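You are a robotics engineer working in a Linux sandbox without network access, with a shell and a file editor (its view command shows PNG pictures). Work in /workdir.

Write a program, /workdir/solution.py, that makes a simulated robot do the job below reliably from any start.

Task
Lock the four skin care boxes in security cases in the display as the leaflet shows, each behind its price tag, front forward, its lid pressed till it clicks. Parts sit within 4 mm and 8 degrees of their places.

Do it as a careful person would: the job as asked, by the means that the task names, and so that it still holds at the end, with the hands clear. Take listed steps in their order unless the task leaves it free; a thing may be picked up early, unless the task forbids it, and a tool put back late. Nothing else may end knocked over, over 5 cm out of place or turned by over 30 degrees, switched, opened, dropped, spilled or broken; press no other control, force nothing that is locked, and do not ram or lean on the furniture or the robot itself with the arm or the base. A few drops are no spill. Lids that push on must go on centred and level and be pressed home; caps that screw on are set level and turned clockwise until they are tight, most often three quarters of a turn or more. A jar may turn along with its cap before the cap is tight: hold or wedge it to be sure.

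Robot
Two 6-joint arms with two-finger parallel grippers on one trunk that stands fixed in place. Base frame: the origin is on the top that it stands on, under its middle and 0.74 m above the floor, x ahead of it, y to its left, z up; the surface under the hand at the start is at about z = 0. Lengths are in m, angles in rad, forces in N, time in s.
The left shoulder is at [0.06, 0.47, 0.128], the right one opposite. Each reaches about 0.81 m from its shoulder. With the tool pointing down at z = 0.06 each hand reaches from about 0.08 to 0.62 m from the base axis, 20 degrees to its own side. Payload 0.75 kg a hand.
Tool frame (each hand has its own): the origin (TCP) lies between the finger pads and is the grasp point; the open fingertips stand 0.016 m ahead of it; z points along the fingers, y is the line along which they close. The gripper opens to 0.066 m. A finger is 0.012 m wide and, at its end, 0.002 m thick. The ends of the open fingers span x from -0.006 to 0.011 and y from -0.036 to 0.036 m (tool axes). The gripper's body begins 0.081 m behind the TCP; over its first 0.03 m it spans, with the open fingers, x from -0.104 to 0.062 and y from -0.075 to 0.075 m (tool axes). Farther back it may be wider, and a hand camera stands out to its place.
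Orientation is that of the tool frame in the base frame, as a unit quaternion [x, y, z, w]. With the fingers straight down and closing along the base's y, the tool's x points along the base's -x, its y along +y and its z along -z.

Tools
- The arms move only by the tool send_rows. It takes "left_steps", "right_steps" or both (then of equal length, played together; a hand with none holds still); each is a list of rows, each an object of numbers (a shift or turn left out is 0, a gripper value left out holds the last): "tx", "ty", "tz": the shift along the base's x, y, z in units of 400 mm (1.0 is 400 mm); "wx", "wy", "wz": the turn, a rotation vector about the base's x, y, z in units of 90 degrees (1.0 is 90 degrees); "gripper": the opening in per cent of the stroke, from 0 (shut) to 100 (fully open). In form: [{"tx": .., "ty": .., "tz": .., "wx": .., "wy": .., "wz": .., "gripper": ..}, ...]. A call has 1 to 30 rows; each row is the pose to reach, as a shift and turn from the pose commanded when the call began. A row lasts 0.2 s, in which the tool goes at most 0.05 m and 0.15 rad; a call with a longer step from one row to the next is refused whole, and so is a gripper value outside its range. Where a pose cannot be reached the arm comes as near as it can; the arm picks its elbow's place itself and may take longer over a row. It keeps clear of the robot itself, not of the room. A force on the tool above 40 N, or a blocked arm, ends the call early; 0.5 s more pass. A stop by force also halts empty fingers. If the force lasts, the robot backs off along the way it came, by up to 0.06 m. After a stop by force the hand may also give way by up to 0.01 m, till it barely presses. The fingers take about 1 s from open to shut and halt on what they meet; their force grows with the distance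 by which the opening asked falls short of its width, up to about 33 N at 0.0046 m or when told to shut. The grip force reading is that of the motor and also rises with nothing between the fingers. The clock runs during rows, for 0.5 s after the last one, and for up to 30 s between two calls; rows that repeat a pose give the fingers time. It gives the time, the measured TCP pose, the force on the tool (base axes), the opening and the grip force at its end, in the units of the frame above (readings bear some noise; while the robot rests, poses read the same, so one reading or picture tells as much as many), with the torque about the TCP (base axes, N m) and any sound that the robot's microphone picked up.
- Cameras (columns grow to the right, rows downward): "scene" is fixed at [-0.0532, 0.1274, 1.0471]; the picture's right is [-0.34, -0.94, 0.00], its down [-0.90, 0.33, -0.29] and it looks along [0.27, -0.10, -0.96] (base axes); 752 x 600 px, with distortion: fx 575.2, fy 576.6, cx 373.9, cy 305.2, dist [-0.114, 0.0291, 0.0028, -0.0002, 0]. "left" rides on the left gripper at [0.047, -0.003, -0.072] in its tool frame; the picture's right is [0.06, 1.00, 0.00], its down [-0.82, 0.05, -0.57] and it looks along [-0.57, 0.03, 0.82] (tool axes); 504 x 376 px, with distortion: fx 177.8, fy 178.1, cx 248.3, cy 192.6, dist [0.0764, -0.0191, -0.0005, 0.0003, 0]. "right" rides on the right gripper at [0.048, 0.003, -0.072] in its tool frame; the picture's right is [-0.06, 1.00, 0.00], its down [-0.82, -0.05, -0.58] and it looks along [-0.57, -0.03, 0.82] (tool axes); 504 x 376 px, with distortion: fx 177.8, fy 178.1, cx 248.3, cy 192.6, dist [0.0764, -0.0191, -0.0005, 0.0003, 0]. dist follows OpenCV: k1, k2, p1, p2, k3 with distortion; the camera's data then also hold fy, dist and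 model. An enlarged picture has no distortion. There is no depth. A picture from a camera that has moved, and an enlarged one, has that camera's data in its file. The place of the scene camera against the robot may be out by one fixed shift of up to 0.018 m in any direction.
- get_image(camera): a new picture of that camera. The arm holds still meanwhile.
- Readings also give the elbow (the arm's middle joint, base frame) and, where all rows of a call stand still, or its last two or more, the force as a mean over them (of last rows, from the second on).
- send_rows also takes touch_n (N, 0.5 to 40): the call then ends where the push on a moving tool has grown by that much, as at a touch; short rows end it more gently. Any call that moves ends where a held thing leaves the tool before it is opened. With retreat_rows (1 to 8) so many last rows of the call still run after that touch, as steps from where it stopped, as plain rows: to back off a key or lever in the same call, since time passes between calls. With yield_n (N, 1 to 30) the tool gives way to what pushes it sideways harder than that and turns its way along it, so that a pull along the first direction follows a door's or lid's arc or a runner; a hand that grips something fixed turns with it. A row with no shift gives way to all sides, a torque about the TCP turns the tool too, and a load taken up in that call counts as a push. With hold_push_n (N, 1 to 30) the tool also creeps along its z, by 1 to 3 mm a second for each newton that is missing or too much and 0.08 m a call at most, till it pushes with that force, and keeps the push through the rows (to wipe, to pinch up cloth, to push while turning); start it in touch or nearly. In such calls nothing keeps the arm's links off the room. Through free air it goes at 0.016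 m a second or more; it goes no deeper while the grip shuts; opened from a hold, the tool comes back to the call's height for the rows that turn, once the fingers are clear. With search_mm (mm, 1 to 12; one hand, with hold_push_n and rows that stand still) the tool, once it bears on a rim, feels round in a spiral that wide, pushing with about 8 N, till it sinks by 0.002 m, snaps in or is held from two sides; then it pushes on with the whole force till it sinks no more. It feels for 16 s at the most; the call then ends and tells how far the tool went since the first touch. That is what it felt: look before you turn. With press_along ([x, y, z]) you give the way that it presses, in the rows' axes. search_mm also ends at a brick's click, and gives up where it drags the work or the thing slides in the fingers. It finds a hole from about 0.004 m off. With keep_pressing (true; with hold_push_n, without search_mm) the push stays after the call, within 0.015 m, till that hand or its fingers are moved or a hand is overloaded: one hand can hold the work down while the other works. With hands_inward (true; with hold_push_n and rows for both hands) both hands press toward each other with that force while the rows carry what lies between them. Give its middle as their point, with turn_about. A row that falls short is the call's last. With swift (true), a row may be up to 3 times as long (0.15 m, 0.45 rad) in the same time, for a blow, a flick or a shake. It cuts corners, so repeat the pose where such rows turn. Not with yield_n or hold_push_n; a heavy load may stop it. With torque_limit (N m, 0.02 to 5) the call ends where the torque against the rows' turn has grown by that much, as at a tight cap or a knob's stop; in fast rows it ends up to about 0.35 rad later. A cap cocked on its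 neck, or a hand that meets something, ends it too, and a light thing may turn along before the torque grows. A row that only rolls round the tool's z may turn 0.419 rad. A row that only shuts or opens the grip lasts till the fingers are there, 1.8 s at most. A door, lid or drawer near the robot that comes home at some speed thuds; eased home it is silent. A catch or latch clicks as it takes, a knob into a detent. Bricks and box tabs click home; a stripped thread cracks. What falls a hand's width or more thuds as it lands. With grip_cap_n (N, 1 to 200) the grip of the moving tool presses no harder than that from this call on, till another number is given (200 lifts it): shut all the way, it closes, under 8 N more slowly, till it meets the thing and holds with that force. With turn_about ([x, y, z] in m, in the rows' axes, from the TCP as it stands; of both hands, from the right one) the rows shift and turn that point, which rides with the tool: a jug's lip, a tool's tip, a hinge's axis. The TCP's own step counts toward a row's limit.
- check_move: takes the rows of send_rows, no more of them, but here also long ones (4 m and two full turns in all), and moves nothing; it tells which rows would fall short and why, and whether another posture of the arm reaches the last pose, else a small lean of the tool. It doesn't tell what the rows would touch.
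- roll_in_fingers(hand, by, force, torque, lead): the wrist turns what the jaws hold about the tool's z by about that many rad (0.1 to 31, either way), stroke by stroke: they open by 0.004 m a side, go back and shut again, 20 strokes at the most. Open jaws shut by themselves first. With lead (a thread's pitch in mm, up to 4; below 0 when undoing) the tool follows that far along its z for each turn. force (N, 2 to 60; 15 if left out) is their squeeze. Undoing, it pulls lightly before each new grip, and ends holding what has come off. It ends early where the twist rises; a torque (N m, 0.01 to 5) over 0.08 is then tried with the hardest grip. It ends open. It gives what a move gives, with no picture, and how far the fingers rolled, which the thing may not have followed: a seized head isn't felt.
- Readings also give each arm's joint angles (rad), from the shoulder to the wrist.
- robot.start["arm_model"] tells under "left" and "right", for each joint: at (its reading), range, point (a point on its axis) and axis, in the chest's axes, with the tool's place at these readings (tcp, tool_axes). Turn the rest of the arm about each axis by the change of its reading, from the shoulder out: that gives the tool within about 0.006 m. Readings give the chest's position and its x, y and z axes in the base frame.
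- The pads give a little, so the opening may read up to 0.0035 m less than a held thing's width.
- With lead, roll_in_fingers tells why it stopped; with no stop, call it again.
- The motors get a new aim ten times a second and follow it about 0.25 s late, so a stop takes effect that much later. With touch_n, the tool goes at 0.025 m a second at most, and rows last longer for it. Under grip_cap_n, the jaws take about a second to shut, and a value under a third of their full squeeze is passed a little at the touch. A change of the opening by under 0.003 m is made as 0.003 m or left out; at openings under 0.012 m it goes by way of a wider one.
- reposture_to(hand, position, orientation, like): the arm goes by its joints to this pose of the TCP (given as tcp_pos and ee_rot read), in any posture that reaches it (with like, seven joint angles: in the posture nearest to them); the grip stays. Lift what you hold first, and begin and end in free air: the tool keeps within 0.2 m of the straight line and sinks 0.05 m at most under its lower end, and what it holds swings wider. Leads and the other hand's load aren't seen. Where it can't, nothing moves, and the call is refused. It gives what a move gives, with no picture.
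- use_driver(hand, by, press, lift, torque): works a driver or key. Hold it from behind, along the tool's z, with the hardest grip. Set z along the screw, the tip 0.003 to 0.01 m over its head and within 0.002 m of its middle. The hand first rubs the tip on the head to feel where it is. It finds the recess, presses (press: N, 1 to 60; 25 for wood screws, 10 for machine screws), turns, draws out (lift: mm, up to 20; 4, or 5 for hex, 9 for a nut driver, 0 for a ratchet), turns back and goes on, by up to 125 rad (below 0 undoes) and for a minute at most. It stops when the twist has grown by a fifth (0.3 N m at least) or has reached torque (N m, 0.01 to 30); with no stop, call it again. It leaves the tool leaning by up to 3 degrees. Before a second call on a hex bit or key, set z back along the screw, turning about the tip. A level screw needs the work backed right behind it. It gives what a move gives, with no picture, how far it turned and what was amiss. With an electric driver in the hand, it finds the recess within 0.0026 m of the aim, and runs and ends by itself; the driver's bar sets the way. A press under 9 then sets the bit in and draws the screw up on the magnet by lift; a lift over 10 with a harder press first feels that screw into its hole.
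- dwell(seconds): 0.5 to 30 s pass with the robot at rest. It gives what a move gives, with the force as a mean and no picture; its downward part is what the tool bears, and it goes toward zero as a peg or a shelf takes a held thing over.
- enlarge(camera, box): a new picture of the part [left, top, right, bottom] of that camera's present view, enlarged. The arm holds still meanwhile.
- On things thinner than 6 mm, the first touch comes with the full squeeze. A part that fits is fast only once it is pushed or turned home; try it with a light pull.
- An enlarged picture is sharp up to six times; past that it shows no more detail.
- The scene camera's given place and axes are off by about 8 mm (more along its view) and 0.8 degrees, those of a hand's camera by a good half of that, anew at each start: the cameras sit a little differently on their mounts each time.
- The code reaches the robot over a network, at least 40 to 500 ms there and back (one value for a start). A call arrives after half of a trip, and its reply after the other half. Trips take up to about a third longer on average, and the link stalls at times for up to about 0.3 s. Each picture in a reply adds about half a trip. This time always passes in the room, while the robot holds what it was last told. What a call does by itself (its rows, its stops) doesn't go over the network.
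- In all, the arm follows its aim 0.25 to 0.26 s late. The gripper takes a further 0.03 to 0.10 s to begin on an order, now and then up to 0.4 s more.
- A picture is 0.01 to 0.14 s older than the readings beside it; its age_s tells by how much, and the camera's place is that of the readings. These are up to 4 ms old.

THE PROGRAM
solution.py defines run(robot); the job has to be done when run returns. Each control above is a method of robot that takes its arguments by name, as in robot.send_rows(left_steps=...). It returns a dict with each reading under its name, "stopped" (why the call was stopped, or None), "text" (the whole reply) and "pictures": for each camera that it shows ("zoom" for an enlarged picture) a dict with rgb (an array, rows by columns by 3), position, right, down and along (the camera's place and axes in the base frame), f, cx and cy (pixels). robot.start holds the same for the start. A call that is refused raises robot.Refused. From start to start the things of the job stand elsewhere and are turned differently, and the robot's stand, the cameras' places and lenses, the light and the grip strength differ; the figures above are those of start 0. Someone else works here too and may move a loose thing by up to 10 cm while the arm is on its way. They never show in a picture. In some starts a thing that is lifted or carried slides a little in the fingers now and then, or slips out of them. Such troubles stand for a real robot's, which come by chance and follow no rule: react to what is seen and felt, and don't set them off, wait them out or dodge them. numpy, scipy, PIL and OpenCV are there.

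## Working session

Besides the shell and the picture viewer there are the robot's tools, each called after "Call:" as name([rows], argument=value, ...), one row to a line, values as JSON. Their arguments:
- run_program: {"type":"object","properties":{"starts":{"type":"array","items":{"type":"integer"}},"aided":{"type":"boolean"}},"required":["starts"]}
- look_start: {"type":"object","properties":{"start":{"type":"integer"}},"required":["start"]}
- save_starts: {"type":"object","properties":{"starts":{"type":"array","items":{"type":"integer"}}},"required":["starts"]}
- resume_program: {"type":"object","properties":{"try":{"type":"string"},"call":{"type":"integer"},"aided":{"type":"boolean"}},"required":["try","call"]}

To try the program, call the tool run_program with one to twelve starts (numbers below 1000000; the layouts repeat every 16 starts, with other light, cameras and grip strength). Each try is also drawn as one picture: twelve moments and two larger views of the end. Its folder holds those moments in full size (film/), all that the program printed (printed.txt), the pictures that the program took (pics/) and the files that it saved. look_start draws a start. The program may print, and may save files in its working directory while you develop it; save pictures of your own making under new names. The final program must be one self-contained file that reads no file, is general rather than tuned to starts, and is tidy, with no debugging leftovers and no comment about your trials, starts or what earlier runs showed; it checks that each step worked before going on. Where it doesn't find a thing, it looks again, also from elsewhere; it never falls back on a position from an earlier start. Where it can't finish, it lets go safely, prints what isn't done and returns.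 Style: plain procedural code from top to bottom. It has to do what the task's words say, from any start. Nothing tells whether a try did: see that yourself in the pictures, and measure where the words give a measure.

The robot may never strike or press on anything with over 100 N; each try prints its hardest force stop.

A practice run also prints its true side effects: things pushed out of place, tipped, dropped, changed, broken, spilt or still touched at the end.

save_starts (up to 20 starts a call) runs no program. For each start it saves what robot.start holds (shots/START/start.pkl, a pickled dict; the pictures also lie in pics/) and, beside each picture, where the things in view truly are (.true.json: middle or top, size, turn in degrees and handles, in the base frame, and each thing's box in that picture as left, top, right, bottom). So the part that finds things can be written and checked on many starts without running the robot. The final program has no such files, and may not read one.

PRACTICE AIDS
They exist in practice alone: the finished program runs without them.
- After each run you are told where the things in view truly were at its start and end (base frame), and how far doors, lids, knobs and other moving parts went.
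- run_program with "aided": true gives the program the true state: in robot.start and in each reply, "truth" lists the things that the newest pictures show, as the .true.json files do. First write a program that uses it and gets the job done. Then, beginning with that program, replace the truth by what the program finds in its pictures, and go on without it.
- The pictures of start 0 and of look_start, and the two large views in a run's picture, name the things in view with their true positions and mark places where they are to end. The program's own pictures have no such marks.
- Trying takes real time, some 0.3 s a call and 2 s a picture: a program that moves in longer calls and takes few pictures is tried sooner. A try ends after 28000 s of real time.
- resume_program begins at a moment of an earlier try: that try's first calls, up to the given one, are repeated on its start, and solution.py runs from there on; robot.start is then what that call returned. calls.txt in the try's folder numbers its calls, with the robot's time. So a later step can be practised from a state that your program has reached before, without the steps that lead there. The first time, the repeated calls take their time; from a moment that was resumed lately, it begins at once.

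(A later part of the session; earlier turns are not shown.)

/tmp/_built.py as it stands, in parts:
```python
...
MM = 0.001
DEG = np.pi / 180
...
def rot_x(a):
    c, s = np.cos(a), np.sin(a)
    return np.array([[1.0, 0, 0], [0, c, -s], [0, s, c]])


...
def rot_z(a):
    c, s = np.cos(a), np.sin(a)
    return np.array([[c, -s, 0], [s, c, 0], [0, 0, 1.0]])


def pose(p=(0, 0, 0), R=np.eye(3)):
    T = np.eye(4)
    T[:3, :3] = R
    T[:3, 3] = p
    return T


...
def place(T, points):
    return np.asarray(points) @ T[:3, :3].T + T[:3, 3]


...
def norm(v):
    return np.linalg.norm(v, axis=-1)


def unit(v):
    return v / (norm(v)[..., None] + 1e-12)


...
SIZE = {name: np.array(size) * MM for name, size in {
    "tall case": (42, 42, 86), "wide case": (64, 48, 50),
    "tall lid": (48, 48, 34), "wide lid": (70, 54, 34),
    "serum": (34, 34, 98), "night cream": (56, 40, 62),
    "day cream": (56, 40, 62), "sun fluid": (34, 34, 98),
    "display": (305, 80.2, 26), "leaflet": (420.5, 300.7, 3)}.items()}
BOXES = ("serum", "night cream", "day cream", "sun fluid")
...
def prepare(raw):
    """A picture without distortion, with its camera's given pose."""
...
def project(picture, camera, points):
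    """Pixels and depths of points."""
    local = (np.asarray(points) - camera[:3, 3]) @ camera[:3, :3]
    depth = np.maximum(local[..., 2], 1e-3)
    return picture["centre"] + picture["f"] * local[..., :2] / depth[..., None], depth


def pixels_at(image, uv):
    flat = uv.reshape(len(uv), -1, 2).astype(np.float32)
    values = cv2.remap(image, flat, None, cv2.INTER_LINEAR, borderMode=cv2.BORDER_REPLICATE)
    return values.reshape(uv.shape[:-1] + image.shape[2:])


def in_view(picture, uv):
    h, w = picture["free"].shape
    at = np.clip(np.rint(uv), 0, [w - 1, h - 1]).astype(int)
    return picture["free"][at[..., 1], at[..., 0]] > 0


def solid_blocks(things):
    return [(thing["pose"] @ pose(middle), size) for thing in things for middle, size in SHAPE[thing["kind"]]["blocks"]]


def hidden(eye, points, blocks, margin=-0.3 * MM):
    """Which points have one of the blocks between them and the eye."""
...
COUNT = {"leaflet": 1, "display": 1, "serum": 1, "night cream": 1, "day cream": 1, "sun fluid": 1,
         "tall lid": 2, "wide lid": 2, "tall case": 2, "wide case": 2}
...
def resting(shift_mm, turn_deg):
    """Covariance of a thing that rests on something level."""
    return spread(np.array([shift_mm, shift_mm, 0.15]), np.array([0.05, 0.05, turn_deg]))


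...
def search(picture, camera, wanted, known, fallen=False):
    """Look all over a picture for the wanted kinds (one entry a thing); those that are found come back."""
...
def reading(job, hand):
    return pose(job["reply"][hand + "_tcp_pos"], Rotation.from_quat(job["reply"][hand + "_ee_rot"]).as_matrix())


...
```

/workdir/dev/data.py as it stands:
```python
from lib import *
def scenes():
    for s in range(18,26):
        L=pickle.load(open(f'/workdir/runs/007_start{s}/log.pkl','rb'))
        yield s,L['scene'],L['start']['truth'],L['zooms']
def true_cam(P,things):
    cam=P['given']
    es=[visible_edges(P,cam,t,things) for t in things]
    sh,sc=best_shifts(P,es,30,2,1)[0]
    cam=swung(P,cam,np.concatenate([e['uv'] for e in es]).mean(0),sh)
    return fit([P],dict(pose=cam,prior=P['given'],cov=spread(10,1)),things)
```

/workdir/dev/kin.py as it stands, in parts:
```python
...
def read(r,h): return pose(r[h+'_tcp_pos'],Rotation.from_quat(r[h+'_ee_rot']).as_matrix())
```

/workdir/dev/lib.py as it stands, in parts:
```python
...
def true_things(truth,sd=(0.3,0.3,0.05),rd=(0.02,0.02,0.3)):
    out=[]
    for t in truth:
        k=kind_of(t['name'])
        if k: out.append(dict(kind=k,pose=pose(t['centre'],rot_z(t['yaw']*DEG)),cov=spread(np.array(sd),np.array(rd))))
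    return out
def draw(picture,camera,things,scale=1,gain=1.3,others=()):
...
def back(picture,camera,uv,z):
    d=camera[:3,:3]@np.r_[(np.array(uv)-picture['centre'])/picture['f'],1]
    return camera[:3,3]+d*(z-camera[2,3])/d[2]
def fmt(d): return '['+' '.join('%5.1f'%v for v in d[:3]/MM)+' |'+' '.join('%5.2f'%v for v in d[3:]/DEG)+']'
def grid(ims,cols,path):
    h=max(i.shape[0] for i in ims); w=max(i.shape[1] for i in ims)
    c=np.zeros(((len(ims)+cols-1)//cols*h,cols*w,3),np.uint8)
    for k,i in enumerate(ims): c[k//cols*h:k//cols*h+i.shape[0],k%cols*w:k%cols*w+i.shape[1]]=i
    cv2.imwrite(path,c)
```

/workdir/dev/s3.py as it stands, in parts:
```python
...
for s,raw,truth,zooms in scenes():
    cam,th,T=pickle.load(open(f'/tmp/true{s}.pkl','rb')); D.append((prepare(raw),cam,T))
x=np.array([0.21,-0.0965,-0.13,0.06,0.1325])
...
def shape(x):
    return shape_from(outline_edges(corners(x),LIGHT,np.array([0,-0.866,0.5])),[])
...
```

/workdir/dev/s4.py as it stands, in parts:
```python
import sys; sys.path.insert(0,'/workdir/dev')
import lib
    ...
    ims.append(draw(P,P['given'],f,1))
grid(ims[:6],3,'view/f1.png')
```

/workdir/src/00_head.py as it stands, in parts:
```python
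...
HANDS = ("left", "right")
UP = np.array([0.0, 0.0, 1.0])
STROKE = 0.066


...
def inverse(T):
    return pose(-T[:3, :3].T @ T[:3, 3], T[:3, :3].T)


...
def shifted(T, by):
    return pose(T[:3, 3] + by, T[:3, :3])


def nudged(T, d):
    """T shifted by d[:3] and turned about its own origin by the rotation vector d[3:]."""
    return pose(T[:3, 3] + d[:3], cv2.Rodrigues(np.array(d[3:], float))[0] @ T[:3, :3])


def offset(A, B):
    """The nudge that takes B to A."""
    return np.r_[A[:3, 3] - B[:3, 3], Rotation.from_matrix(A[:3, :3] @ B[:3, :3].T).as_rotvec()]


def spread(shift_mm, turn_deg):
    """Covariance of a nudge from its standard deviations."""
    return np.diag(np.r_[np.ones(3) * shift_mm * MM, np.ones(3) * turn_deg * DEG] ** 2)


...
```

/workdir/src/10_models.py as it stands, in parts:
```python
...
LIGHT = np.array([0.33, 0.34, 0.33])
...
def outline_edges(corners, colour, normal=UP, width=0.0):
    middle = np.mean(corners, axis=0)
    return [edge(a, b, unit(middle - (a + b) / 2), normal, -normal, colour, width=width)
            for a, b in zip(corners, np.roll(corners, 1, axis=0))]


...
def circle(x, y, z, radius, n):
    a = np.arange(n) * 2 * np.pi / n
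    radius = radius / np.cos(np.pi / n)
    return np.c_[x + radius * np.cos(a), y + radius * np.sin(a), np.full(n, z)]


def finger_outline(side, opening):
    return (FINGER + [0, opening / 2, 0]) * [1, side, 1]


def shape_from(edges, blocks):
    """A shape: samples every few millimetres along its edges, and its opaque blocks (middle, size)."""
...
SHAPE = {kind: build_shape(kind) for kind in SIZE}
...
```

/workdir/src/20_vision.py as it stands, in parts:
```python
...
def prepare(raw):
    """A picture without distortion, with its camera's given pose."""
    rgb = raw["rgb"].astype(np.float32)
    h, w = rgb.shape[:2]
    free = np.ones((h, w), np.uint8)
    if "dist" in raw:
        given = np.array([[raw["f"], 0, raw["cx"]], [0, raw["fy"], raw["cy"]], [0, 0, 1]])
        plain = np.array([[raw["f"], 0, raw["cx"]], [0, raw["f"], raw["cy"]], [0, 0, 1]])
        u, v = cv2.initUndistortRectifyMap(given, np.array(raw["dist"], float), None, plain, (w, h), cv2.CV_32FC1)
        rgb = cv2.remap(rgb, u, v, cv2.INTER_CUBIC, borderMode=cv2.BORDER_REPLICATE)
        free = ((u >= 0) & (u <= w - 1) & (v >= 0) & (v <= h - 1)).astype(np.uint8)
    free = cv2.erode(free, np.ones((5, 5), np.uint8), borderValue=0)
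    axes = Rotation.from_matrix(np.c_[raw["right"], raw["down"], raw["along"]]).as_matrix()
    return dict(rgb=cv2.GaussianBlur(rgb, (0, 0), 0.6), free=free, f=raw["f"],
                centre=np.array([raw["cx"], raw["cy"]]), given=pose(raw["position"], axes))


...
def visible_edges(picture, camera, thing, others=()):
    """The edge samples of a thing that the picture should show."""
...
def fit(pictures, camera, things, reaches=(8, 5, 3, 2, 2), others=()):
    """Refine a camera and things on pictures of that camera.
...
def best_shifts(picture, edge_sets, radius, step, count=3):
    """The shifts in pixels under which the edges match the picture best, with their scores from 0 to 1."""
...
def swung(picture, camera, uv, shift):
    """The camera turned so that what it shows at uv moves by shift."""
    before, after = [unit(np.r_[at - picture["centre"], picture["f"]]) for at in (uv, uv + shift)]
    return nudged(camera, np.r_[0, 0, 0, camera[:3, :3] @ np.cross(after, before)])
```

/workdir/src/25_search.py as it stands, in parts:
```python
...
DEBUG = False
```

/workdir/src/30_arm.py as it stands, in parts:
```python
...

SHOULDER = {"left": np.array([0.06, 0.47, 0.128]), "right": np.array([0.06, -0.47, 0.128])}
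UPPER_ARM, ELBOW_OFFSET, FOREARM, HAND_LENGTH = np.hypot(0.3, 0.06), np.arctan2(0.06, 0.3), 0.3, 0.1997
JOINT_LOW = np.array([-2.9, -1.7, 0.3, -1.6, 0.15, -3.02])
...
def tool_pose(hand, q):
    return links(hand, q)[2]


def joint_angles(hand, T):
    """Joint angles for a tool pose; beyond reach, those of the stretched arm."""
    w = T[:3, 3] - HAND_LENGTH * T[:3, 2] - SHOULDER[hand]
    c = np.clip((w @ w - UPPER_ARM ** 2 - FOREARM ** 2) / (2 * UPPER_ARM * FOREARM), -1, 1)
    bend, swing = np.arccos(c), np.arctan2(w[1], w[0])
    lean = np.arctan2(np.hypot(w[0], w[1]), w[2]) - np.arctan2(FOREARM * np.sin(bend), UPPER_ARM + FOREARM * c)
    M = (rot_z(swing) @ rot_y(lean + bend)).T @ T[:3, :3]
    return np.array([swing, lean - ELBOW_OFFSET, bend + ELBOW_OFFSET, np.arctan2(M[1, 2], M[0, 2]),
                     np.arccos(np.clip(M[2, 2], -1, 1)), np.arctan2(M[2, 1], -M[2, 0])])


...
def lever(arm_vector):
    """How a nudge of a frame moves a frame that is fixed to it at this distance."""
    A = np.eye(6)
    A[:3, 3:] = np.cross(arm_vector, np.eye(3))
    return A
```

```bash
cd /workdir; python dev/s4.py 12 | tail -22 | cut -c1-120; python -c "
import json
for t in json.load(open('shots/12/pics/000_scene.true.json')): print(t['name'],t['centre'])"
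cat > dev/s6.py <<'E'
import sys; sys.path.insert(0,'/workdir/dev')
from data import *
import collections
F=collections.defaultdict(list)
def patch(P,cam,t,k):
    sz=SIZE[t['kind']]; R=rot_z(k*np.pi/2); n=R@[0,-1,0]; r=R@[1,0,0]
    w=abs(r@sz); d=abs(n@sz)/2
    v,u=np.meshgrid(np.linspace(.5,-.5,int(sz[2]/MM*2)),np.linspace(-.5,.5,int(w/MM*2)),indexing='ij')
    pts=place(t['pose'],n*d+u[...,None]*r*w+v[...,None]*UP*sz[2])
    uv,dep=project(P,cam,pts); c=(t['pose'][:3,:3]@n)@unit(cam[:3,3]-pts.mean((0,1)))
    return pixels_at(P['rgb'],uv),c,in_view(P,uv).mean(),P['f']/dep.mean()*MM
for s,raw,truth,zooms in scenes():
    cam,th,T=pickle.load(open(f'/tmp/true{s}.pkl','rb'))
    for t,z in zip(th,zooms):
        if t['kind'] in BOXES:
            for k in range(4):
                im,c,v,sc=patch(prepare(z),cam,t,k)
                if c>0.05 and v>.99: F[t['kind']].append((k,c,im))
ims=[]
for kind in BOXES:
    row=[]
    for k,c,im in sorted(F[kind],key=lambda a:(a[0]%2,a[0],-a[1])):
        im=np.clip(im*1.6,0,255).astype(np.uint8)[:,:,::-1]; im=cv2.copyMakeBorder(im,16,0,0,4,cv2.BORDER_CONSTANT); cv2.putText(im,'%d %.2f'%(k,c),(0,12),0,0.4,(255,255,255)); row.append(im)
    ims.append(np.hstack(row))
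grid(ims,1,'view/f1.png')
E
python dev/s6.py
```

```text
    tall case [ 0.306 -0.069  0.043] 0.36 0.36 31
    wide case [0.261 0.27  0.025] 0.34 0.42 40
    tall case [0.273 0.15  0.043] 0.33 0.33 31
    tall case [ 0.354 -0.184  0.043] 0.33 0.36 30
    wide case [ 0.375 -0.177  0.025] 0.21 0.33 41
    tall case [ 0.775 -0.23   0.043] 0.07 0.07 19
    tall case [ 0.767 -0.134  0.043] 0.05 0.06 18
    wide case [ 0.792 -0.153  0.025] 0.00 0.00 29
    tall case [0.773 0.042 0.043] 0.00 0.00 20
    tall case [ 0.779 -0.042  0.043] 0.00 0.00 21
    wide case [0.785 0.065 0.025] 0.00 0.00 29
    wide case [ 0.797 -0.196  0.025] 0.00 0.00 29
    tall case [0.851 0.268 0.043] 0.00 0.00 25
    wide case [ 0.784 -0.045  0.025] 0.00 0.00 29
    wide case [ 0.796 -0.473  0.025] 0.00 0.00 37
    tall case [0.848 0.603 0.043] 0.00 0.00 16
    wide case [0.845 0.59  0.025] 0.00 0.00 30
    tall case [0.806 0.478 0.043] 0.00 0.00 26
    wide case [0.817 0.48  0.025] 0.00 0.00 35
    tall case [ 0.821 -0.458  0.043] 0.00 0.00 27
    wide case [0.83  0.26  0.025] 0.00 0.00 35
12 2.9s leaf 0.85 disp 0.68 0.98 FALSE day cream [0.334 0.044] 0.93 0.80 1.00 1.00 0.96 0.99 0.99 0.93 MISSED ['night crTraceback (most recent call last):
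  File "<string>", line 3, in <module>
    for t in json.load(open('shots/12/pics/000_scene.true.json')): print(t['name'],t['centre'])
                                                                         ~^^^^^^^^
TypeError: string indices must be integers, not 'str'
```

View /workdir/view/f1.png

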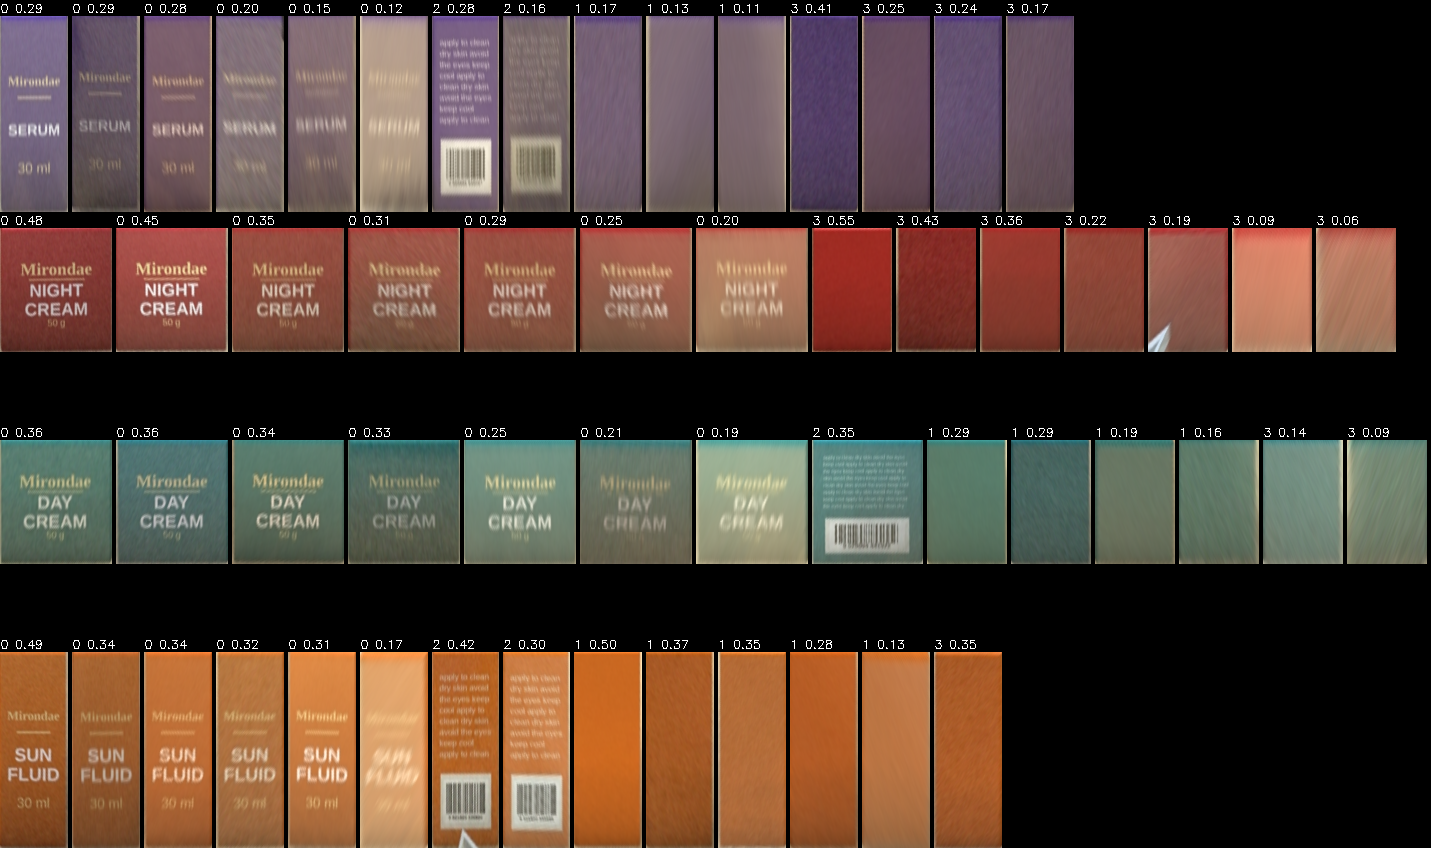

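```bash
cd /workdir; cat >> src/25_search.py <<'E'


# ---------------------------------------------------------------- reading a box's front

# Bands of light print on a face: from and to in shares of its height, counted from the top, and strength.
PRINT_BACK = ((0.11, 0.56, 0.25), (0.63, 0.91, 1.0))
PRINT_FRONT = {"serum": ((0.31, 0.43, 0.4), (0.55, 0.62, 1.0), (0.75, 0.81, 0.3)),
               "sun fluid": ((0.31, 0.43, 0.3), (0.49, 0.67, 1.0), (0.75, 0.81, 0.25)),
               "night cream": ((0.28, 0.41, 0.6), (0.45, 0.72, 1.0), (0.75, 0.8, 0.3)),
               "day cream": ((0.28, 0.41, 0.7), (0.45, 0.72, 0.9), (0.75, 0.8, 0.3))}
INK = {"serum": (0.3, 0.7, 0), "night cream": (0, 0.6, 0.4), "day cream": (0.9, 0.1, 0), "sun fluid": (0, 0.3, 0.7)}


def symmetries(kind, tumbled=False):
    """The turns that map a thing's outline on itself."""
    turns = [rot_z(a * DEG) for a in range(0, 360, 90 if SIZE[kind][0] == SIZE[kind][1] else 180)]
    return [pose(R=R) for R in turns + [R @ rot_x(np.pi) for R in turns] * tumbled]


def print_match(picture, camera, kind, T, bands, known):
    """How well the face of a box towards its -y shows these bands of print; 0 where it isn't seen well."""
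    share = np.linspace(0.06, 0.95, 60)
    across, down = np.meshgrid(np.linspace(-0.33, 0.33, 15), share)
    points = place(T, np.stack([across, np.full_like(down, -0.5), 0.5 - down], axis=-1) * SIZE[kind])
    uv = project(picture, camera, points)[0]
    slant = -T[:3, 1] @ unit(camera[:3, 3] - points[30, 7])
    clear = in_view(picture, uv).ravel() & ~hidden(camera[:3, 3], points.reshape(-1, 3), solid_blocks(known), MM)
    if slant < 0.13 or clear.mean() < 0.97 or norm(uv[0, 7] - uv[-1, 7]) < 18:
        return 0.0
    pattern = sum(level * ((share > a) & (share < b)) for a, b, level in bands)
    profiles = np.c_[(pixels_at(picture["rgb"], uv) @ INK[kind]).mean(axis=1), np.convolve(pattern, np.hanning(6), "same")]
    trend = np.vander(share, 2)
    seen, wanted = (profiles - trend @ np.linalg.lstsq(trend, profiles, rcond=None)[0]).T
    return seen @ unit(wanted) / np.sqrt(seen @ seen + 1.2 ** 2 * len(seen))


def read_front(picture, camera, thing, known):
    """Turn a box's frame so that its printed front lies towards -y, if the picture tells."""
    kind, others = thing["kind"], [other for other in known if other is not thing]
    poses = [thing["pose"] @ S for S in symmetries(kind, thing.get("tumbled", False))]
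    scores = np.array([print_match(picture, camera, kind, T, PRINT_FRONT[kind], others)
                       + print_match(picture, camera, kind, T @ pose(R=rot_z(np.pi)), PRINT_BACK, others) for T in poses])
    second, best = np.sort(scores)[-2:]
    if DEBUG: print(kind, scores)
    if best > 0.62 and best - second > 0.25:
        thing.update(pose=poses[scores.argmax()], read=True)
E
cat > dev/s7.py <<'E'
import sys; sys.path.insert(0,'/workdir/dev')
import lib
from data import *
lib.DEBUG=True
for s,raw,truth,zooms in scenes():
    cam,th,T=pickle.load(open(f'/tmp/true{s}.pkl','rb'))
    for t,z in zip(th,zooms):
        if t['kind'] in BOXES:
            t['tumbled']=True; read_front(prepare(z),cam,t,th)
E
python dev/s7.py; python - <<'E'
import json
d=json.load(open('/workdir/shots/12/pics/000_scene.true.json'))
print([ (t['name'],t['centre']) for t in d['things'] if 'day' in t['name']])
E
```

```text
serum [ 0.774  0.    -0.298  0.     0.011  0.     0.175  0.   ]
night cream [ 0.867  0.02  -0.163  0.767]
day cream [ 0.848  0.092 -0.031  0.834]
sun fluid [ 0.846  0.    -0.272  0.    -0.095  0.     0.166  0.   ]
serum [ 0.784  0.089 -0.233  0.322  0.009  0.273  0.239 -0.065]
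night cream [0. 0. 0. 0.]
day cream [ 0.844  0.025 -0.047  0.84 ]
sun fluid [ 0.835  0.193 -0.246  0.136 -0.102 -0.046  0.159  0.018]
serum [0. 0. 0. 0. 0. 0. 0. 0.]
night cream [ 0.895 -0.112 -0.107  0.818]
day cream [0.841 0.086 0.103 0.831]
sun fluid [ 0.926  0.328 -0.128  0.074 -0.042 -0.093  0.175  0.314]
serum [ 0.771  0.    -0.307  0.     0.041  0.     0.205  0.   ]
night cream [ 0.811 -0.091 -0.161  0.736]
day cream [ 0.912 -0.054 -0.143  0.25 ]
sun fluid [ 0.831  0.306 -0.083  0.106 -0.192  0.037  0.218  0.179]
serum [ 0.437  0.009 -0.242  0.237 -0.02   0.242  0.099 -0.022]
night cream [ 0.89  -0.048 -0.187  0.765]
day cream [0.824 0.055 0.098 0.806]
sun fluid [ 0.844  0.    -0.249  0.    -0.088  0.     0.158  0.   ]
serum [ 0.771  0.298 -0.133  0.165  0.036 -0.048  0.19   0.255]
night cream [ 0.844  0.016 -0.147  0.729]
day cream [ 0.826  0.036 -0.06   0.811]
sun fluid [ 0.831  0.152 -0.223  0.069 -0.102  0.099  0.142  0.097]
serum [ 0.685  0.102 -0.194  0.356  0.016  0.297  0.165 -0.075]
night cream [ 0.847  0.003 -0.114  0.788]
day cream [0.816 0.012 0.084 0.898]
sun fluid [ 0.745  0.    -0.03   0.    -0.229  0.     0.213  0.   ]
serum [ 0.515 -0.001 -0.088  0.23  -0.116  0.285  0.165 -0.148]
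night cream [ 0.808 -0.007 -0.137  0.725]
day cream [ 0.819  0.018 -0.055  0.803]
sun fluid [ 0.802  0.138 -0.26   0.351 -0.125  0.06   0.149  0.01 ]
[('day cream box', [0.38, 0.063, 0.031])]
```

```bash
cd /workdir; cat > dev/s8.py <<'E'
import sys; sys.path.insert(0,'/workdir/dev')
from data import *
ims=[]
for s,raw,truth,zooms in scenes():
    if s not in (18,20,21,23): continue
    cam,th,T=pickle.load(open(f'/tmp/true{s}.pkl','rb')); P=prepare(raw)
    for c in ((0.06,0.47),(0.06,-0.47),(0,0)):
        x,y=np.meshgrid(np.linspace(.15,-.15,450),np.linspace(.15,-.15,450),indexing='ij')
        pts=np.stack([x+c[0],y+c[1],0*x+0.005],-1)
        im=np.clip(255*(np.maximum(pixels_at(P['rgb'],project(P,cam,pts)[0]),0)/200)**0.7,0,255).astype(np.uint8)[:,:,::-1].copy()
        for k in range(0,450,75): cv2.line(im,(k,0),(k,449),(0,255,255),1); cv2.line(im,(0,k),(449,k),(0,255,255),1)
        ims.append(im)
grid([ims[i] for i in (0,3,6,9,1,4,7,10,2,5,8,11)],4,'view/f1.png')
E
python dev/s8.py
```

```text
(no output)
```

View /workdir/view/f1.png

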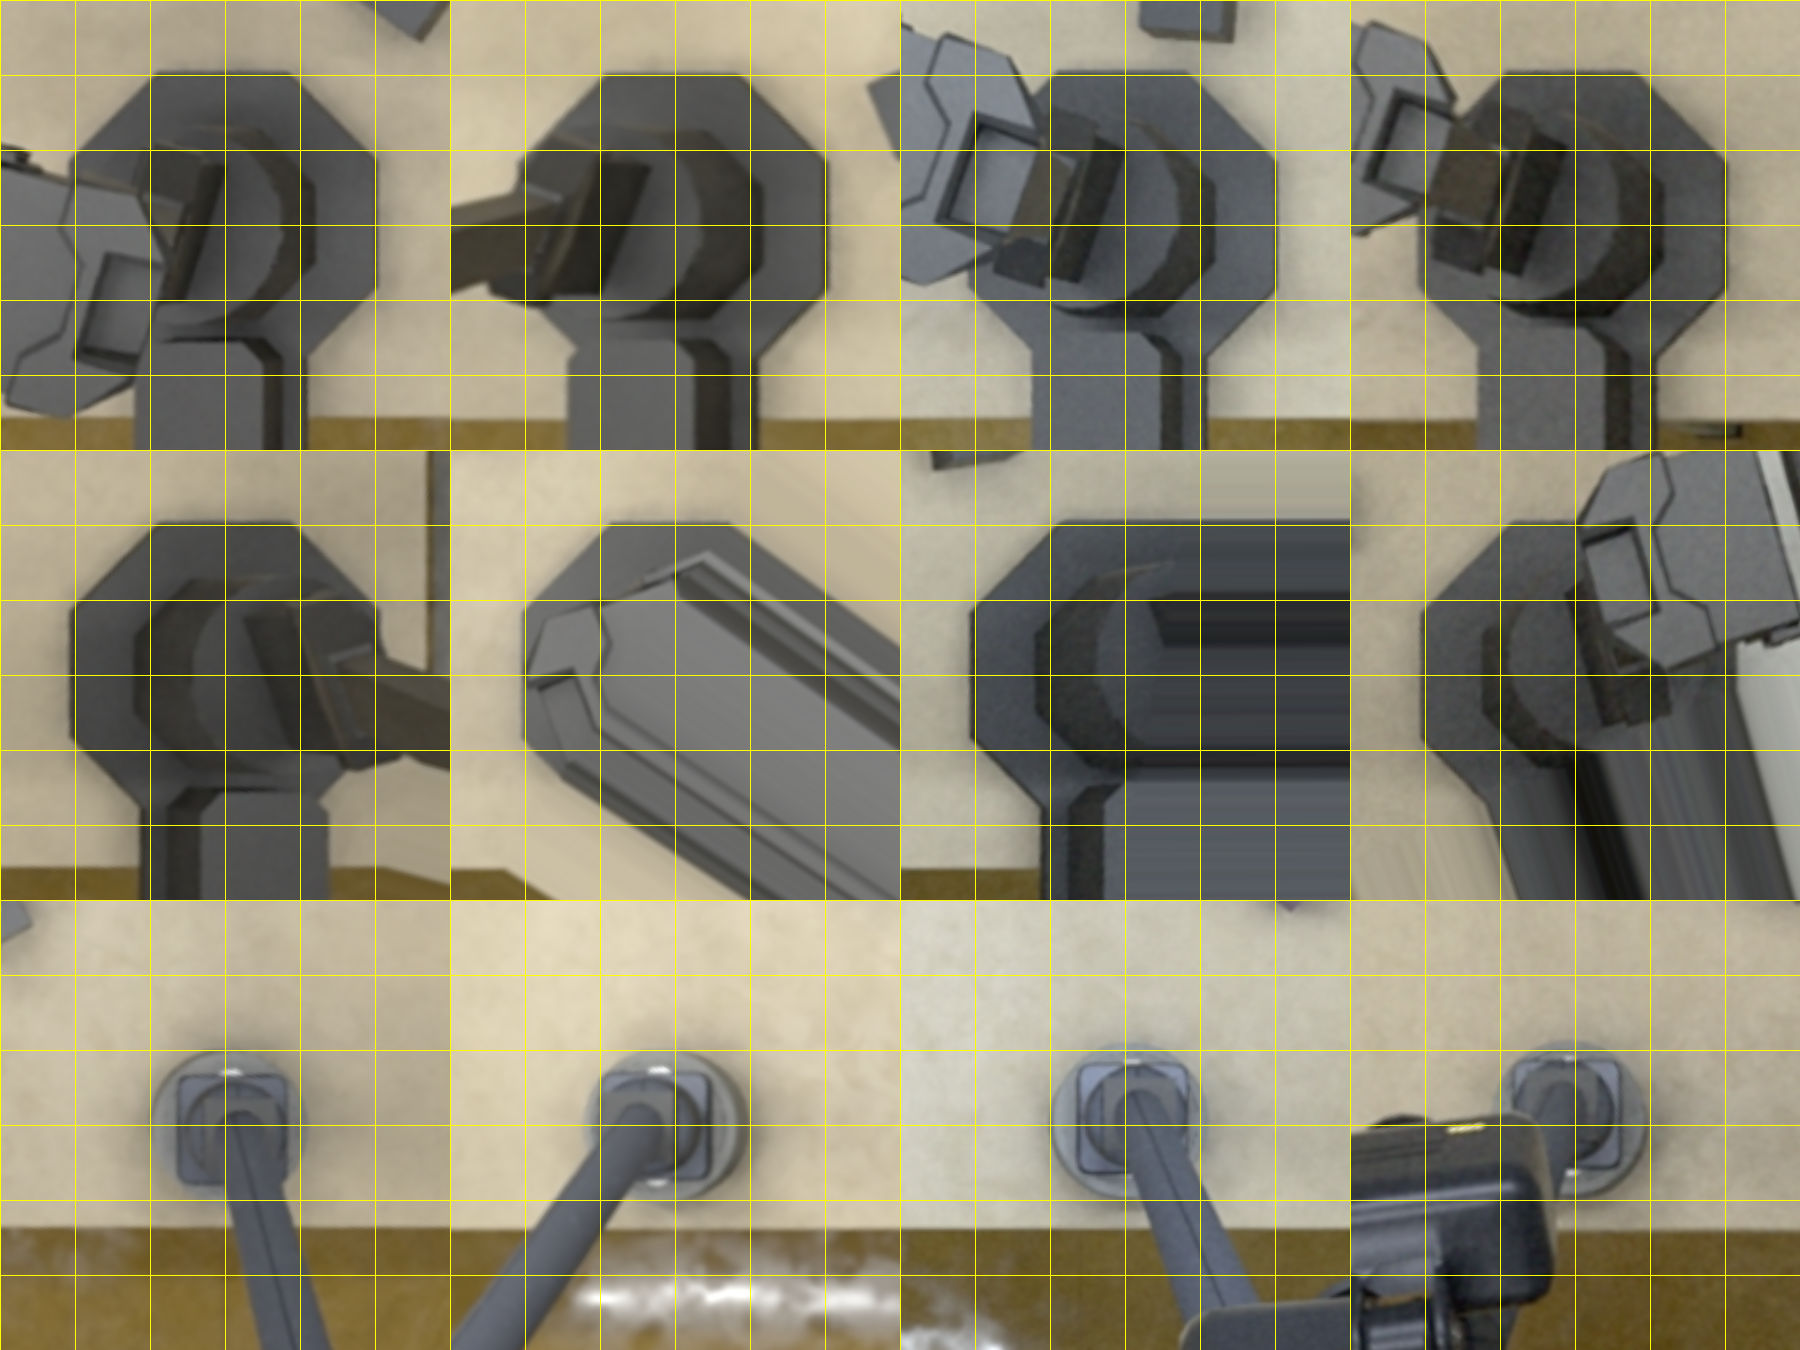

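```bash
cd /workdir; python - <<'E'
s=open('src/10_models.py').read()
s+='''# The front and inner edges of the two plates on which the arms stand, in the base frame.
SHAPE["plates"] = shape_from([e for side in (-1, 1) for e in outline_edges(
    (circle(0, 0, 5 * MM, 102.3 * MM, 8) @ rot_z(112.5 * DEG) + SHOULDER["left"] * [1, 1, 0]) * [1, side, 1], -LIGHT)[1:5]], [])
'''
open('src/10_models.py','w').write(s)
s=open('src/30_arm.py').read()
line='SHOULDER = {"left": np.array([0.06, 0.47, 0.128]), "right": np.array([0.06, -0.47, 0.128])}\n'
s=s.replace(line,'').replace('(2 * UPPER_ARM * FOREARM), -1, 1)','(2 * UPPER_ARM * FOREARM), -1, 0.975)')
open('src/30_arm.py','w').write(s)
s=open('src/00_head.py').read().replace('STROKE = 0.066\n','STROKE = 0.066\n'+line);open('src/00_head.py','w').write(s)
s=open('src/20_vision.py').read()
s=s.replace('''    return dict(rgb=cv2.GaussianBlur(rgb, (0, 0), 0.6), free=free, f=raw["f"],''','''    return dict(rgb=cv2.GaussianBlur(rgb, (0, 0), 0.6), free=free, f=raw["f"], barrel=raw.get("dist", [0, 0])[:2],''')
s+='''

def align(picture, camera, things, others, blur):
    """Fit a camera whose aim may be out by so many pixels; the best fit comes back."""
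    eye = camera["pose"]
    guesses = [(0, eye)]
    if blur > 4:
        step = max(2, round(blur / 12))
        roll = 2 * np.sqrt(eye[:3, 2] @ camera["cov"][3:, 3:] @ eye[:3, 2])
        guesses = []
        for turn in np.arange(-int(roll / 0.04), int(roll / 0.04) + 1) * 0.04:
            rolled = eye @ pose(R=rot_z(turn))
            edges = [visible_edges(picture, rolled, thing, others) for thing in things if not thing.get("held")]
            for shift, score in best_shifts(picture, edges, blur, step) if edges else []:
                middle = np.concatenate([e["uv"] for e in edges]).mean(axis=0)
                guesses.append((score, swung(picture, rolled, middle, shift)))
        guesses = sorted(guesses, key=lambda guess: -guess[0])[:4] or [(0, eye)]
    fits = []
    for _, guess in guesses:
        start = [dict(thing, pose=guess @ inverse(eye) @ thing["pose"]) if thing.get("held") else thing for thing in things]
        fits.append(fit([picture], dict(camera, pose=guess, prior=eye), start, (8, 6, 4, 3, 2, 2) if blur > 4 else (5, 3, 2, 2), others))
        if match(fits[-1][1]) > 0.75:
            break
    return max(fits, key=lambda result: match(result[1]))


def match(things):
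    """The share of the expected edges of these fitted things that was found, if they are enough to go by."""
    seen = np.array([min(thing["seen"], 60) * (not thing.get("held")) for thing in things])
    return seen @ [thing["support"] for thing in things] / max(seen.sum(), 14)
'''
open('src/20_vision.py','w').write(s)
E
cat > src/40_eyes.py <<'E'


# ---------------------------------------------------------------- where a hand truly is
# The readings are off by errors that the hand camera reveals.  A Kalman filter keeps them for each arm:
# joint offsets (6), sag (2), the foot's place (6), the tool's seat (6) and a rest that changes on the way (6).

ERROR_SIZE = np.r_[[2.5 * DEG] * 6, [DEG] * 2, [2 * MM] * 3, [0.3 * DEG] * 3, [2 * MM] * 3, [0.6 * DEG] * 3, [MM] * 3, [0.3 * DEG] * 3]


def sag(q, errors):
    return np.array([0, errors[6] * (np.sin(q[1]) + np.sin(q[1] + q[2]) - 1), errors[7] * (np.sin(q[1] + q[2]) - 1), 0, 0, 0])


def foot_error(hand, errors):
    return nudged(pose(SHOULDER[hand]), errors[8:14]) @ pose(-SHOULDER[hand])


def true_tool(hand, q, errors):
    """The tool's true pose at these readings of the joints."""
    T = tool_pose(hand, q + errors[:6] + sag(q, errors))
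    return nudged(foot_error(hand, errors) @ T @ nudged(pose(), errors[14:20]), errors[20:])


def joints_for(job, hand, T):
    """The readings of the joints at which the tool truly has this pose."""
    errors = job[hand]["errors"]
    T = inverse(foot_error(hand, errors)) @ nudged(T, -errors[20:]) @ inverse(nudged(pose(), errors[14:20]))
    q = joint_angles(hand, T) - errors[:6]
    return q - sag(q, errors)


def joints_now(job, hand):
    return joint_angles(hand, reading(job, hand))


def tool_now(job, hand):
    return true_tool(hand, joints_now(job, hand), job[hand]["errors"])


def error_gradient(hand, q, errors, mount):
    """The true pose of what is mounted on the tool, and how it moves with each error."""
    T = true_tool(hand, q, errors) @ mount
    return T, np.array([offset(true_tool(hand, q, errors + 1e-5 * e) @ mount, T) / 1e-5 for e in np.eye(len(errors))]).T


def doubt_at(job, hand, q):
    """How far the tool may be from where it is thought to be at these joint angles (one standard deviation)."""
    H = error_gradient(hand, q, job[hand]["errors"], pose())[1][:3]
    return np.sqrt(np.linalg.eigvalsh(H @ job[hand]["doubt"] @ H.T).max())


def calibrate_mount(job, hand, picture):
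    """Where the hand camera sits, from a picture of the open fingers."""
    given = inverse(reading(job, hand)) @ picture["given"]
    fits = []
    for depth in (-8 * MM, 0, 8 * MM):
        fingers = dict(kind="fingers", pose=pose(given[:3, 2] * depth), cov=spread(8, 0.5))
        for shift, _ in best_shifts(picture, [visible_edges(picture, given, fingers)], 30, 2, 1):
            fingers["pose"] = shifted(fingers["pose"], given[:3, :2] @ shift * 0.07 / picture["f"])
            fits += fit([picture], dict(pose=given, cov=spread(0.001, 0.001)), [fingers])[1]
    best = max(fits, key=lambda fingers: fingers["support"])
    job[hand]["mount"] = inverse(best["pose"]) @ given
    return best["support"] > 0.8


def mask_fingers(job, hand, picture):
    covered = np.zeros_like(picture["free"])
    for side in (-1, 1):
        outline = finger_outline(side, job["reply"][hand + "_width"])
        rest = outline[[3, 0, 0]] + np.array([(1.5, 200, 0), (-10, 200, -25), (-10, 3, -25)]) * MM * [1, side, 1]
        cv2.fillPoly(covered, [np.rint(project(picture, job[hand]["mount"], np.r_[outline, rest])[0]).astype(np.int32)], 1)
    covered[:16] = 1
    picture["free"] &= 1 - cv2.dilate(covered, np.ones((7, 7), np.uint8))
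    return picture


def hand_picture(job, hand):
    return mask_fingers(job, hand, prepare(job["robot"].get_image(camera=hand)["pictures"][hand]))


def on_table(job):
    """The things whose place is known and that no hand holds."""
    return [thing for thing in job["things"] if not thing.get("lost") and not thing.get("held")]


def look(job, hand, focus=(), picture=None):
    """Measure the hand, its load and the things in its view.  False if the picture doesn't match what is expected."""
    arm, q = job[hand], joints_now(job, hand)
    picture = picture or hand_picture(job, hand)
    kept = np.r_[np.ones(20), np.full(6, np.exp(-norm(q - arm["looked_at"]) / 0.3))]
    arm["errors"] = arm["errors"] * kept
    arm["doubt"] = arm["doubt"] * np.outer(kept, kept) + np.diag(ERROR_SIZE ** 2 * np.r_[np.full(20, 0.0004), 1.15 - kept[20:] ** 2])
    arm["looked_at"] = q
    eye, H = error_gradient(hand, q, arm["errors"], arm["mount"])
    camera = dict(pose=eye, cov=H @ arm["doubt"] @ H.T)
    blur = 2.5 * picture["f"] * np.sqrt(np.trace(camera["cov"][3:, 3:]) / 3 + np.trace(camera["cov"][:3, :3]) / 3 / 0.17 ** 2)
    load = [arm["load"]] if arm["load"] else []
    for thing in load:
        thing["pose"] = eye @ inverse(arm["mount"]) @ arm["grip"]
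        thing["cov"] = lever(thing["pose"][:3, 3] - tool_now(job, hand)[:3, 3])
        thing["cov"] = thing["cov"] @ spread(2, 3) @ thing["cov"].T
    known = on_table(job) + load
    amount = {id(thing): visible_edges(picture, eye, thing, known)["weight"].sum() for thing in known}
    near = sorted((t for t in on_table(job) if amount[id(t)] > 3 and t["kind"] != "leaflet"),
                  key=lambda t: -amount[id(t)] - 1000 * any(t is f for f in focus))[:7]
    chosen = load + near
    others = [thing for thing in known if not any(thing is c for c in chosen)]
    refined, fitted = align(picture, camera, chosen, others, blur if blur > 7 else 0)
    if match(fitted) < 0.55:
        refined, fitted = max((refined, fitted), align(picture, camera, chosen, others, max(1.5 * blur, 16)), key=lambda r: match(r[1]))
    arm.update(picture=picture, eye=refined)
    for thing in known:
        thing.update(seen=0, support=0)
    for thing, new in zip(chosen, fitted):
        thing.update(seen=new["seen"], support=new["support"])
    if match(fitted) < 0.5:
        return False
    before = arm["errors"]
    for _ in range(3):
        eye, H = error_gradient(hand, q, arm["errors"], arm["mount"])
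        S = H @ arm["doubt"] @ H.T
        gain = arm["doubt"] @ H.T @ np.linalg.inv(S)
        arm["errors"] = before + gain @ (offset(refined["pose"], eye) + H @ (arm["errors"] - before))
    arm["doubt"] = arm["doubt"] - gain @ (S - refined["cov"]) @ gain.T
    for thing, new in zip(chosen, fitted):
        if confirmed(thing) and thing["kind"] != "display":
            thing.update(pose=new["pose"], cov=new["cov"] + resting(0.4, 0.4))
            if thing.get("held"):
                arm["grip"] = arm["mount"] @ inverse(refined["pose"]) @ new["pose"]
            elif thing["kind"] in BOXES and not thing.get("read"):
                read_front(picture, refined["pose"], thing, known)
        if not thing.get("held") and thing["seen"] > 12:
            thing["missed"] = thing["support"] < 0.35
    return True


def confirmed(thing):
    """Whether the last picture showed a thing where it is thought to be."""
    return thing["seen"] > 6 and thing["support"] > 0.55


# ---------------------------------------------------------------- the scene camera

PLATES = dict(kind="plates", pose=pose(), cov=spread(0.3, 0.03))


def enlarged(job, picture, point, times):
    """An enlarged picture of the scene camera round a point."""
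    ray = (project(picture, job["scene"]["pose"], point)[0] - picture["centre"]) / picture["f"]
    uv = picture["centre"] + picture["f"] * ray * (1 + np.dot(picture["barrel"], [ray @ ray, (ray @ ray) ** 2]))
    whole = np.array(picture["free"].shape[::-1])
    half = whole / times / 2
    uv = np.clip(uv, half, whole - half)
    return prepare(job["robot"].enlarge(camera="scene", box=[int(v) for v in np.r_[uv - half, uv + half]])["pictures"]["zoom"])


def first_survey(job):
    """Calibrate the scene camera and find the things in its picture."""
    picture = prepare(job["robot"].get_image(camera="scene")["pictures"]["scene"])
    given = dict(pose=picture["given"], cov=spread(12, 0.8))
    camera, plates = align(picture, given, [PLATES], [], 45)
    camera = camera if match(plates) > 0.4 else given
    things = search(picture, camera, [kind for kind in COUNT for _ in range(COUNT[kind])], [])
    pictures = [picture]
    for reaches in ((5, 3, 2, 2), (8, 5, 3, 2, 2)):
        start = [dict(thing, cov=resting(10, 5)) for thing in things]
        camera, (_, *things) = fit(pictures, dict(given, pose=camera["pose"], prior=given["pose"]), [PLATES] + start, reaches)
        job["scene"] = camera
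        if len(pictures) == 1:
            points = [t["pose"][:3, 3] for t in things if t["kind"] in BOXES or (t["kind"] != "display" and t["merit"] < 0.7)]
            points += [p for t in things if t["kind"] == "display" for p in place(t["pose"], [(-0.09, 0, 0), (0.09, 0, 0)])]
            pictures += [enlarged(job, picture, point, 4.5) for point in points]
    job["things"] = [dict(t, cov=t["cov"] + resting(0.4, 0.4 * (t["kind"] != "display"))) for t in things if t["support"] > 0.5]
    for thing, zoom in itertools.product(job["things"], pictures[1:]):
        if thing["kind"] in BOXES and not thing.get("read"):
            read_front(zoom, camera["pose"], thing, job["things"])
E
cat > dev/fake.py <<'E'
from lib import *
class Replay:
    def __init__(s,L): s.L=L; s.start=L['start']; s.n=0
    def get_image(s,camera): return dict(pictures=dict(scene=s.L['scene']))
    def enlarge(s,camera,box):
        P=prepare(s.L['scene']); c=(np.array(box[:2])+box[2:])/2; s.n+=1
        z=min(s.L['zooms'],key=lambda z:norm(project(P,P['given'],np.array(z['position'])+np.array(z['along'])+np.array(z['right'])*(376-z['cx'])/z['f']+np.array(z['down'])*(300-z['cy'])/z['f'])[0]-c))
        return dict(pictures=dict(zoom=z))
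def new_job(robot):
    job=dict(robot=robot,reply=robot.start)
    for h in HANDS: job[h]=dict(errors=np.zeros(26),doubt=np.diag(ERROR_SIZE**2),looked_at=np.zeros(6),load=None)
    return job
E
cat > dev/s9.py <<'E'
import sys; sys.path.insert(0,'/workdir/dev')
from fake import *
ims=[]
for s in range(18,26):
    L=pickle.load(open(f'runs/007_start{s}/log.pkl','rb')); R=Replay(L); job=new_job(R); t0=time.time()
    first_survey(job); tt=true_things(L['start']['truth']); D=[]
    for t in job['things']:
        c=[u for u in tt if u['kind']==t['kind'] and norm(u['pose'][:2,3]-t['pose'][:2,3])<0.05]
        if c: D.append(min((offset(t['pose']@S,c[0]['pose']) for S in (symmetries(t['kind']) if not t.get('read') else [pose()])),key=lambda d:abs(d[5])))
    print(s,'%.1fs'%(time.time()-t0),R.n,len(job['things']),len(D),'mean',fmt(np.mean(D,0)),'max',fmt(np.abs(D).max(0)),sum(t.get('read',0) for t in job['things']),'min sup %.2f'%min(t['support'] for t in job['things']),[t['pose'][:2,3] for t in job['things'] if t['kind']=='display'])
    for h in HANDS:
        P=prepare(L['start']['pictures'][h]); ok=calibrate_mount(job,h,P); P=mask_fingers(job,h,P); t0=time.time()
        T0=tool_now(job,h); r=look(job,h,picture=P); print('   ',h,ok,r,'%.1fs'%(time.time()-t0),fmt(offset(tool_now(job,h),T0)),' '.join('%.2f/%.0f'%(t['support'],t['seen']) for t in job['things'] if t['seen']))
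        ims.append(draw(P,job[h]['eye']['pose'],job['things']))
grid(ims,4,'view/f1.png')
E
python dev/s9.py
```

```text
18 4.0s 6 14 12 mean [  0.0  -0.7   0.0 |-0.01  0.00  0.15] max [  0.8   1.9   0.0 | 0.03  0.05  1.12] 4 min sup 0.80 [array([0.265, 0.009])]
    left True True 0.2s [ -0.4  -7.1  -1.4 |-0.16 -2.19 -2.00] 0.93/222 0.98/22 0.70/4 0.98/37 0.97/42 0.94/47 0.99/34
    right True True 0.2s [  1.8  -3.9   0.0 |-1.49  0.67  1.57] 0.98/290 0.91/33 1.00/44 0.98/35 0.96/33 0.93/28 0.94/29
19 5.2s 6 14 12 mean [  0.1  -1.2  -0.0 |-0.00  0.00  0.01] max [  1.1   2.7   0.0 | 0.05  0.05  0.98] 3 min sup 0.69 [array([0.265, 0.059])]
    left True True 0.7s [  3.9  -7.0  -0.4 | 2.13 -4.26  1.57] 0.95/334 0.75/13 0.98/22 1.00/49 0.91/40 0.96/46
    right True True 0.3s [ -5.6   2.0   0.4 | 2.04  0.93 -3.49] 0.98/336 0.93/6 0.94/13 0.85/52 0.86/54 0.99/50
20 5.3s 6 14 12 mean [  0.6   0.8  -0.0 | 0.01 -0.00 -0.17] max [  2.5   3.3   0.0 | 0.04  0.02  1.23] 3 min sup 0.62 [array([0.265, 0.011])]
    left True True 0.3s [  6.6   6.7   0.4 | 2.78  0.41  1.28] 0.87/166 0.98/27 1.00/32 1.00/25 0.96/49 1.00/29 0.97/60
    right True True 0.2s [  2.1   5.4  -0.2 |-1.67 -4.30  1.41] 0.98/343 0.00/6 0.97/28 1.00/43 0.92/37 0.92/51 0.86/42
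21 4.4s 7 14 12 mean [ -0.5  -0.5  -0.0 |-0.00  0.00 -0.13] max [  1.4   1.9   0.0 | 0.04  0.03  1.53] 4 min sup 0.71 [array([0.264, 0.06 ])]
    left True True 0.5s [  1.4   0.0   0.8 | 1.89 -0.78  2.58] 0.40/56 0.76/32 0.91/30 0.90/5 0.77/42 0.56/9 1.00/45
    right True True 0.2s [ -0.9   6.0  -1.6 |-1.37 -3.33  1.22] 0.61/136 0.94/14 1.00/36 0.92/30 0.85/62 0.54/30
22 3.8s 6 14 12 mean [  0.6  -0.6  -0.0 |-0.00 -0.00 -0.00] max [  1.7   2.1   0.0 | 0.02  0.03  0.93] 4 min sup 0.64 [array([0.265, 0.009])]
    left True True 0.4s [ -0.5  -2.3   1.5 |-2.57  0.89  1.30] 0.63/130 0.91/31 0.88/55 0.94/36 0.88/37 0.96/43 0.95/50
    right True True 0.2s [ -2.5   6.3  -1.1 | 1.37 -1.42 -0.07] 0.72/171 1.00/40 1.00/20 1.00/46 0.84/32 0.95/51 0.96/47
23 4.8s 6 14 12 mean [  0.7   0.3  -0.0 | 0.00 -0.00  0.20] max [  2.1   2.2   0.0 | 0.06  0.03  0.58] 4 min sup 0.68 [array([0.265, 0.06 ])]
    left True True 0.3s [  3.6  -4.0  -0.7 | 1.63 -4.12  0.26] 0.96/271 0.97/27 1.00/39 0.78/23 0.95/47 0.99/40 0.83/28
    right True True 0.4s [ -4.5   3.4   2.9 | 3.76  3.17 -0.90] 0.98/276 1.00/22 0.99/30 0.68/5 0.97/31 0.90/45 0.84/50
24 4.8s 6 14 12 mean [ -0.3  -1.0  -0.0 |-0.00  0.00 -0.01] max [  1.1   2.5   0.0 | 0.05  0.04  1.08] 4 min sup 0.71 [array([0.265, 0.059])]
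    left True True 0.3s [ -2.0  -2.1  -0.3 |-1.77  2.03  2.03] 0.96/281 0.93/25 1.00/36 0.89/42 0.98/36 0.86/47 0.68/23
    right True True 0.2s [  0.4  -3.3   0.1 | 0.10  1.86 -2.42] 0.74/184 0.81/42 0.88/21 0.71/38 1.00/34 0.99/55 0.80/13
25 4.4s 6 14 12 mean [ -0.4  -0.3  -0.0 | 0.01 -0.00 -0.49] max [  1.4   2.3   0.0 | 0.03  0.03  3.99] 3 min sup 0.60 [array([ 0.264, -0.04 ])]
    left True True 0.2s [  5.7   5.9   0.2 | 3.04 -1.36 -0.10] 0.71/141 0.89/23 1.00/34 0.95/47 0.85/43 0.57/56
    right True True 0.3s [  2.4  -0.3   0.6 |-2.28 -2.14  5.80] 0.47/95 0.97/38 0.78/37 1.00/15 0.88/53 0.98/58
```

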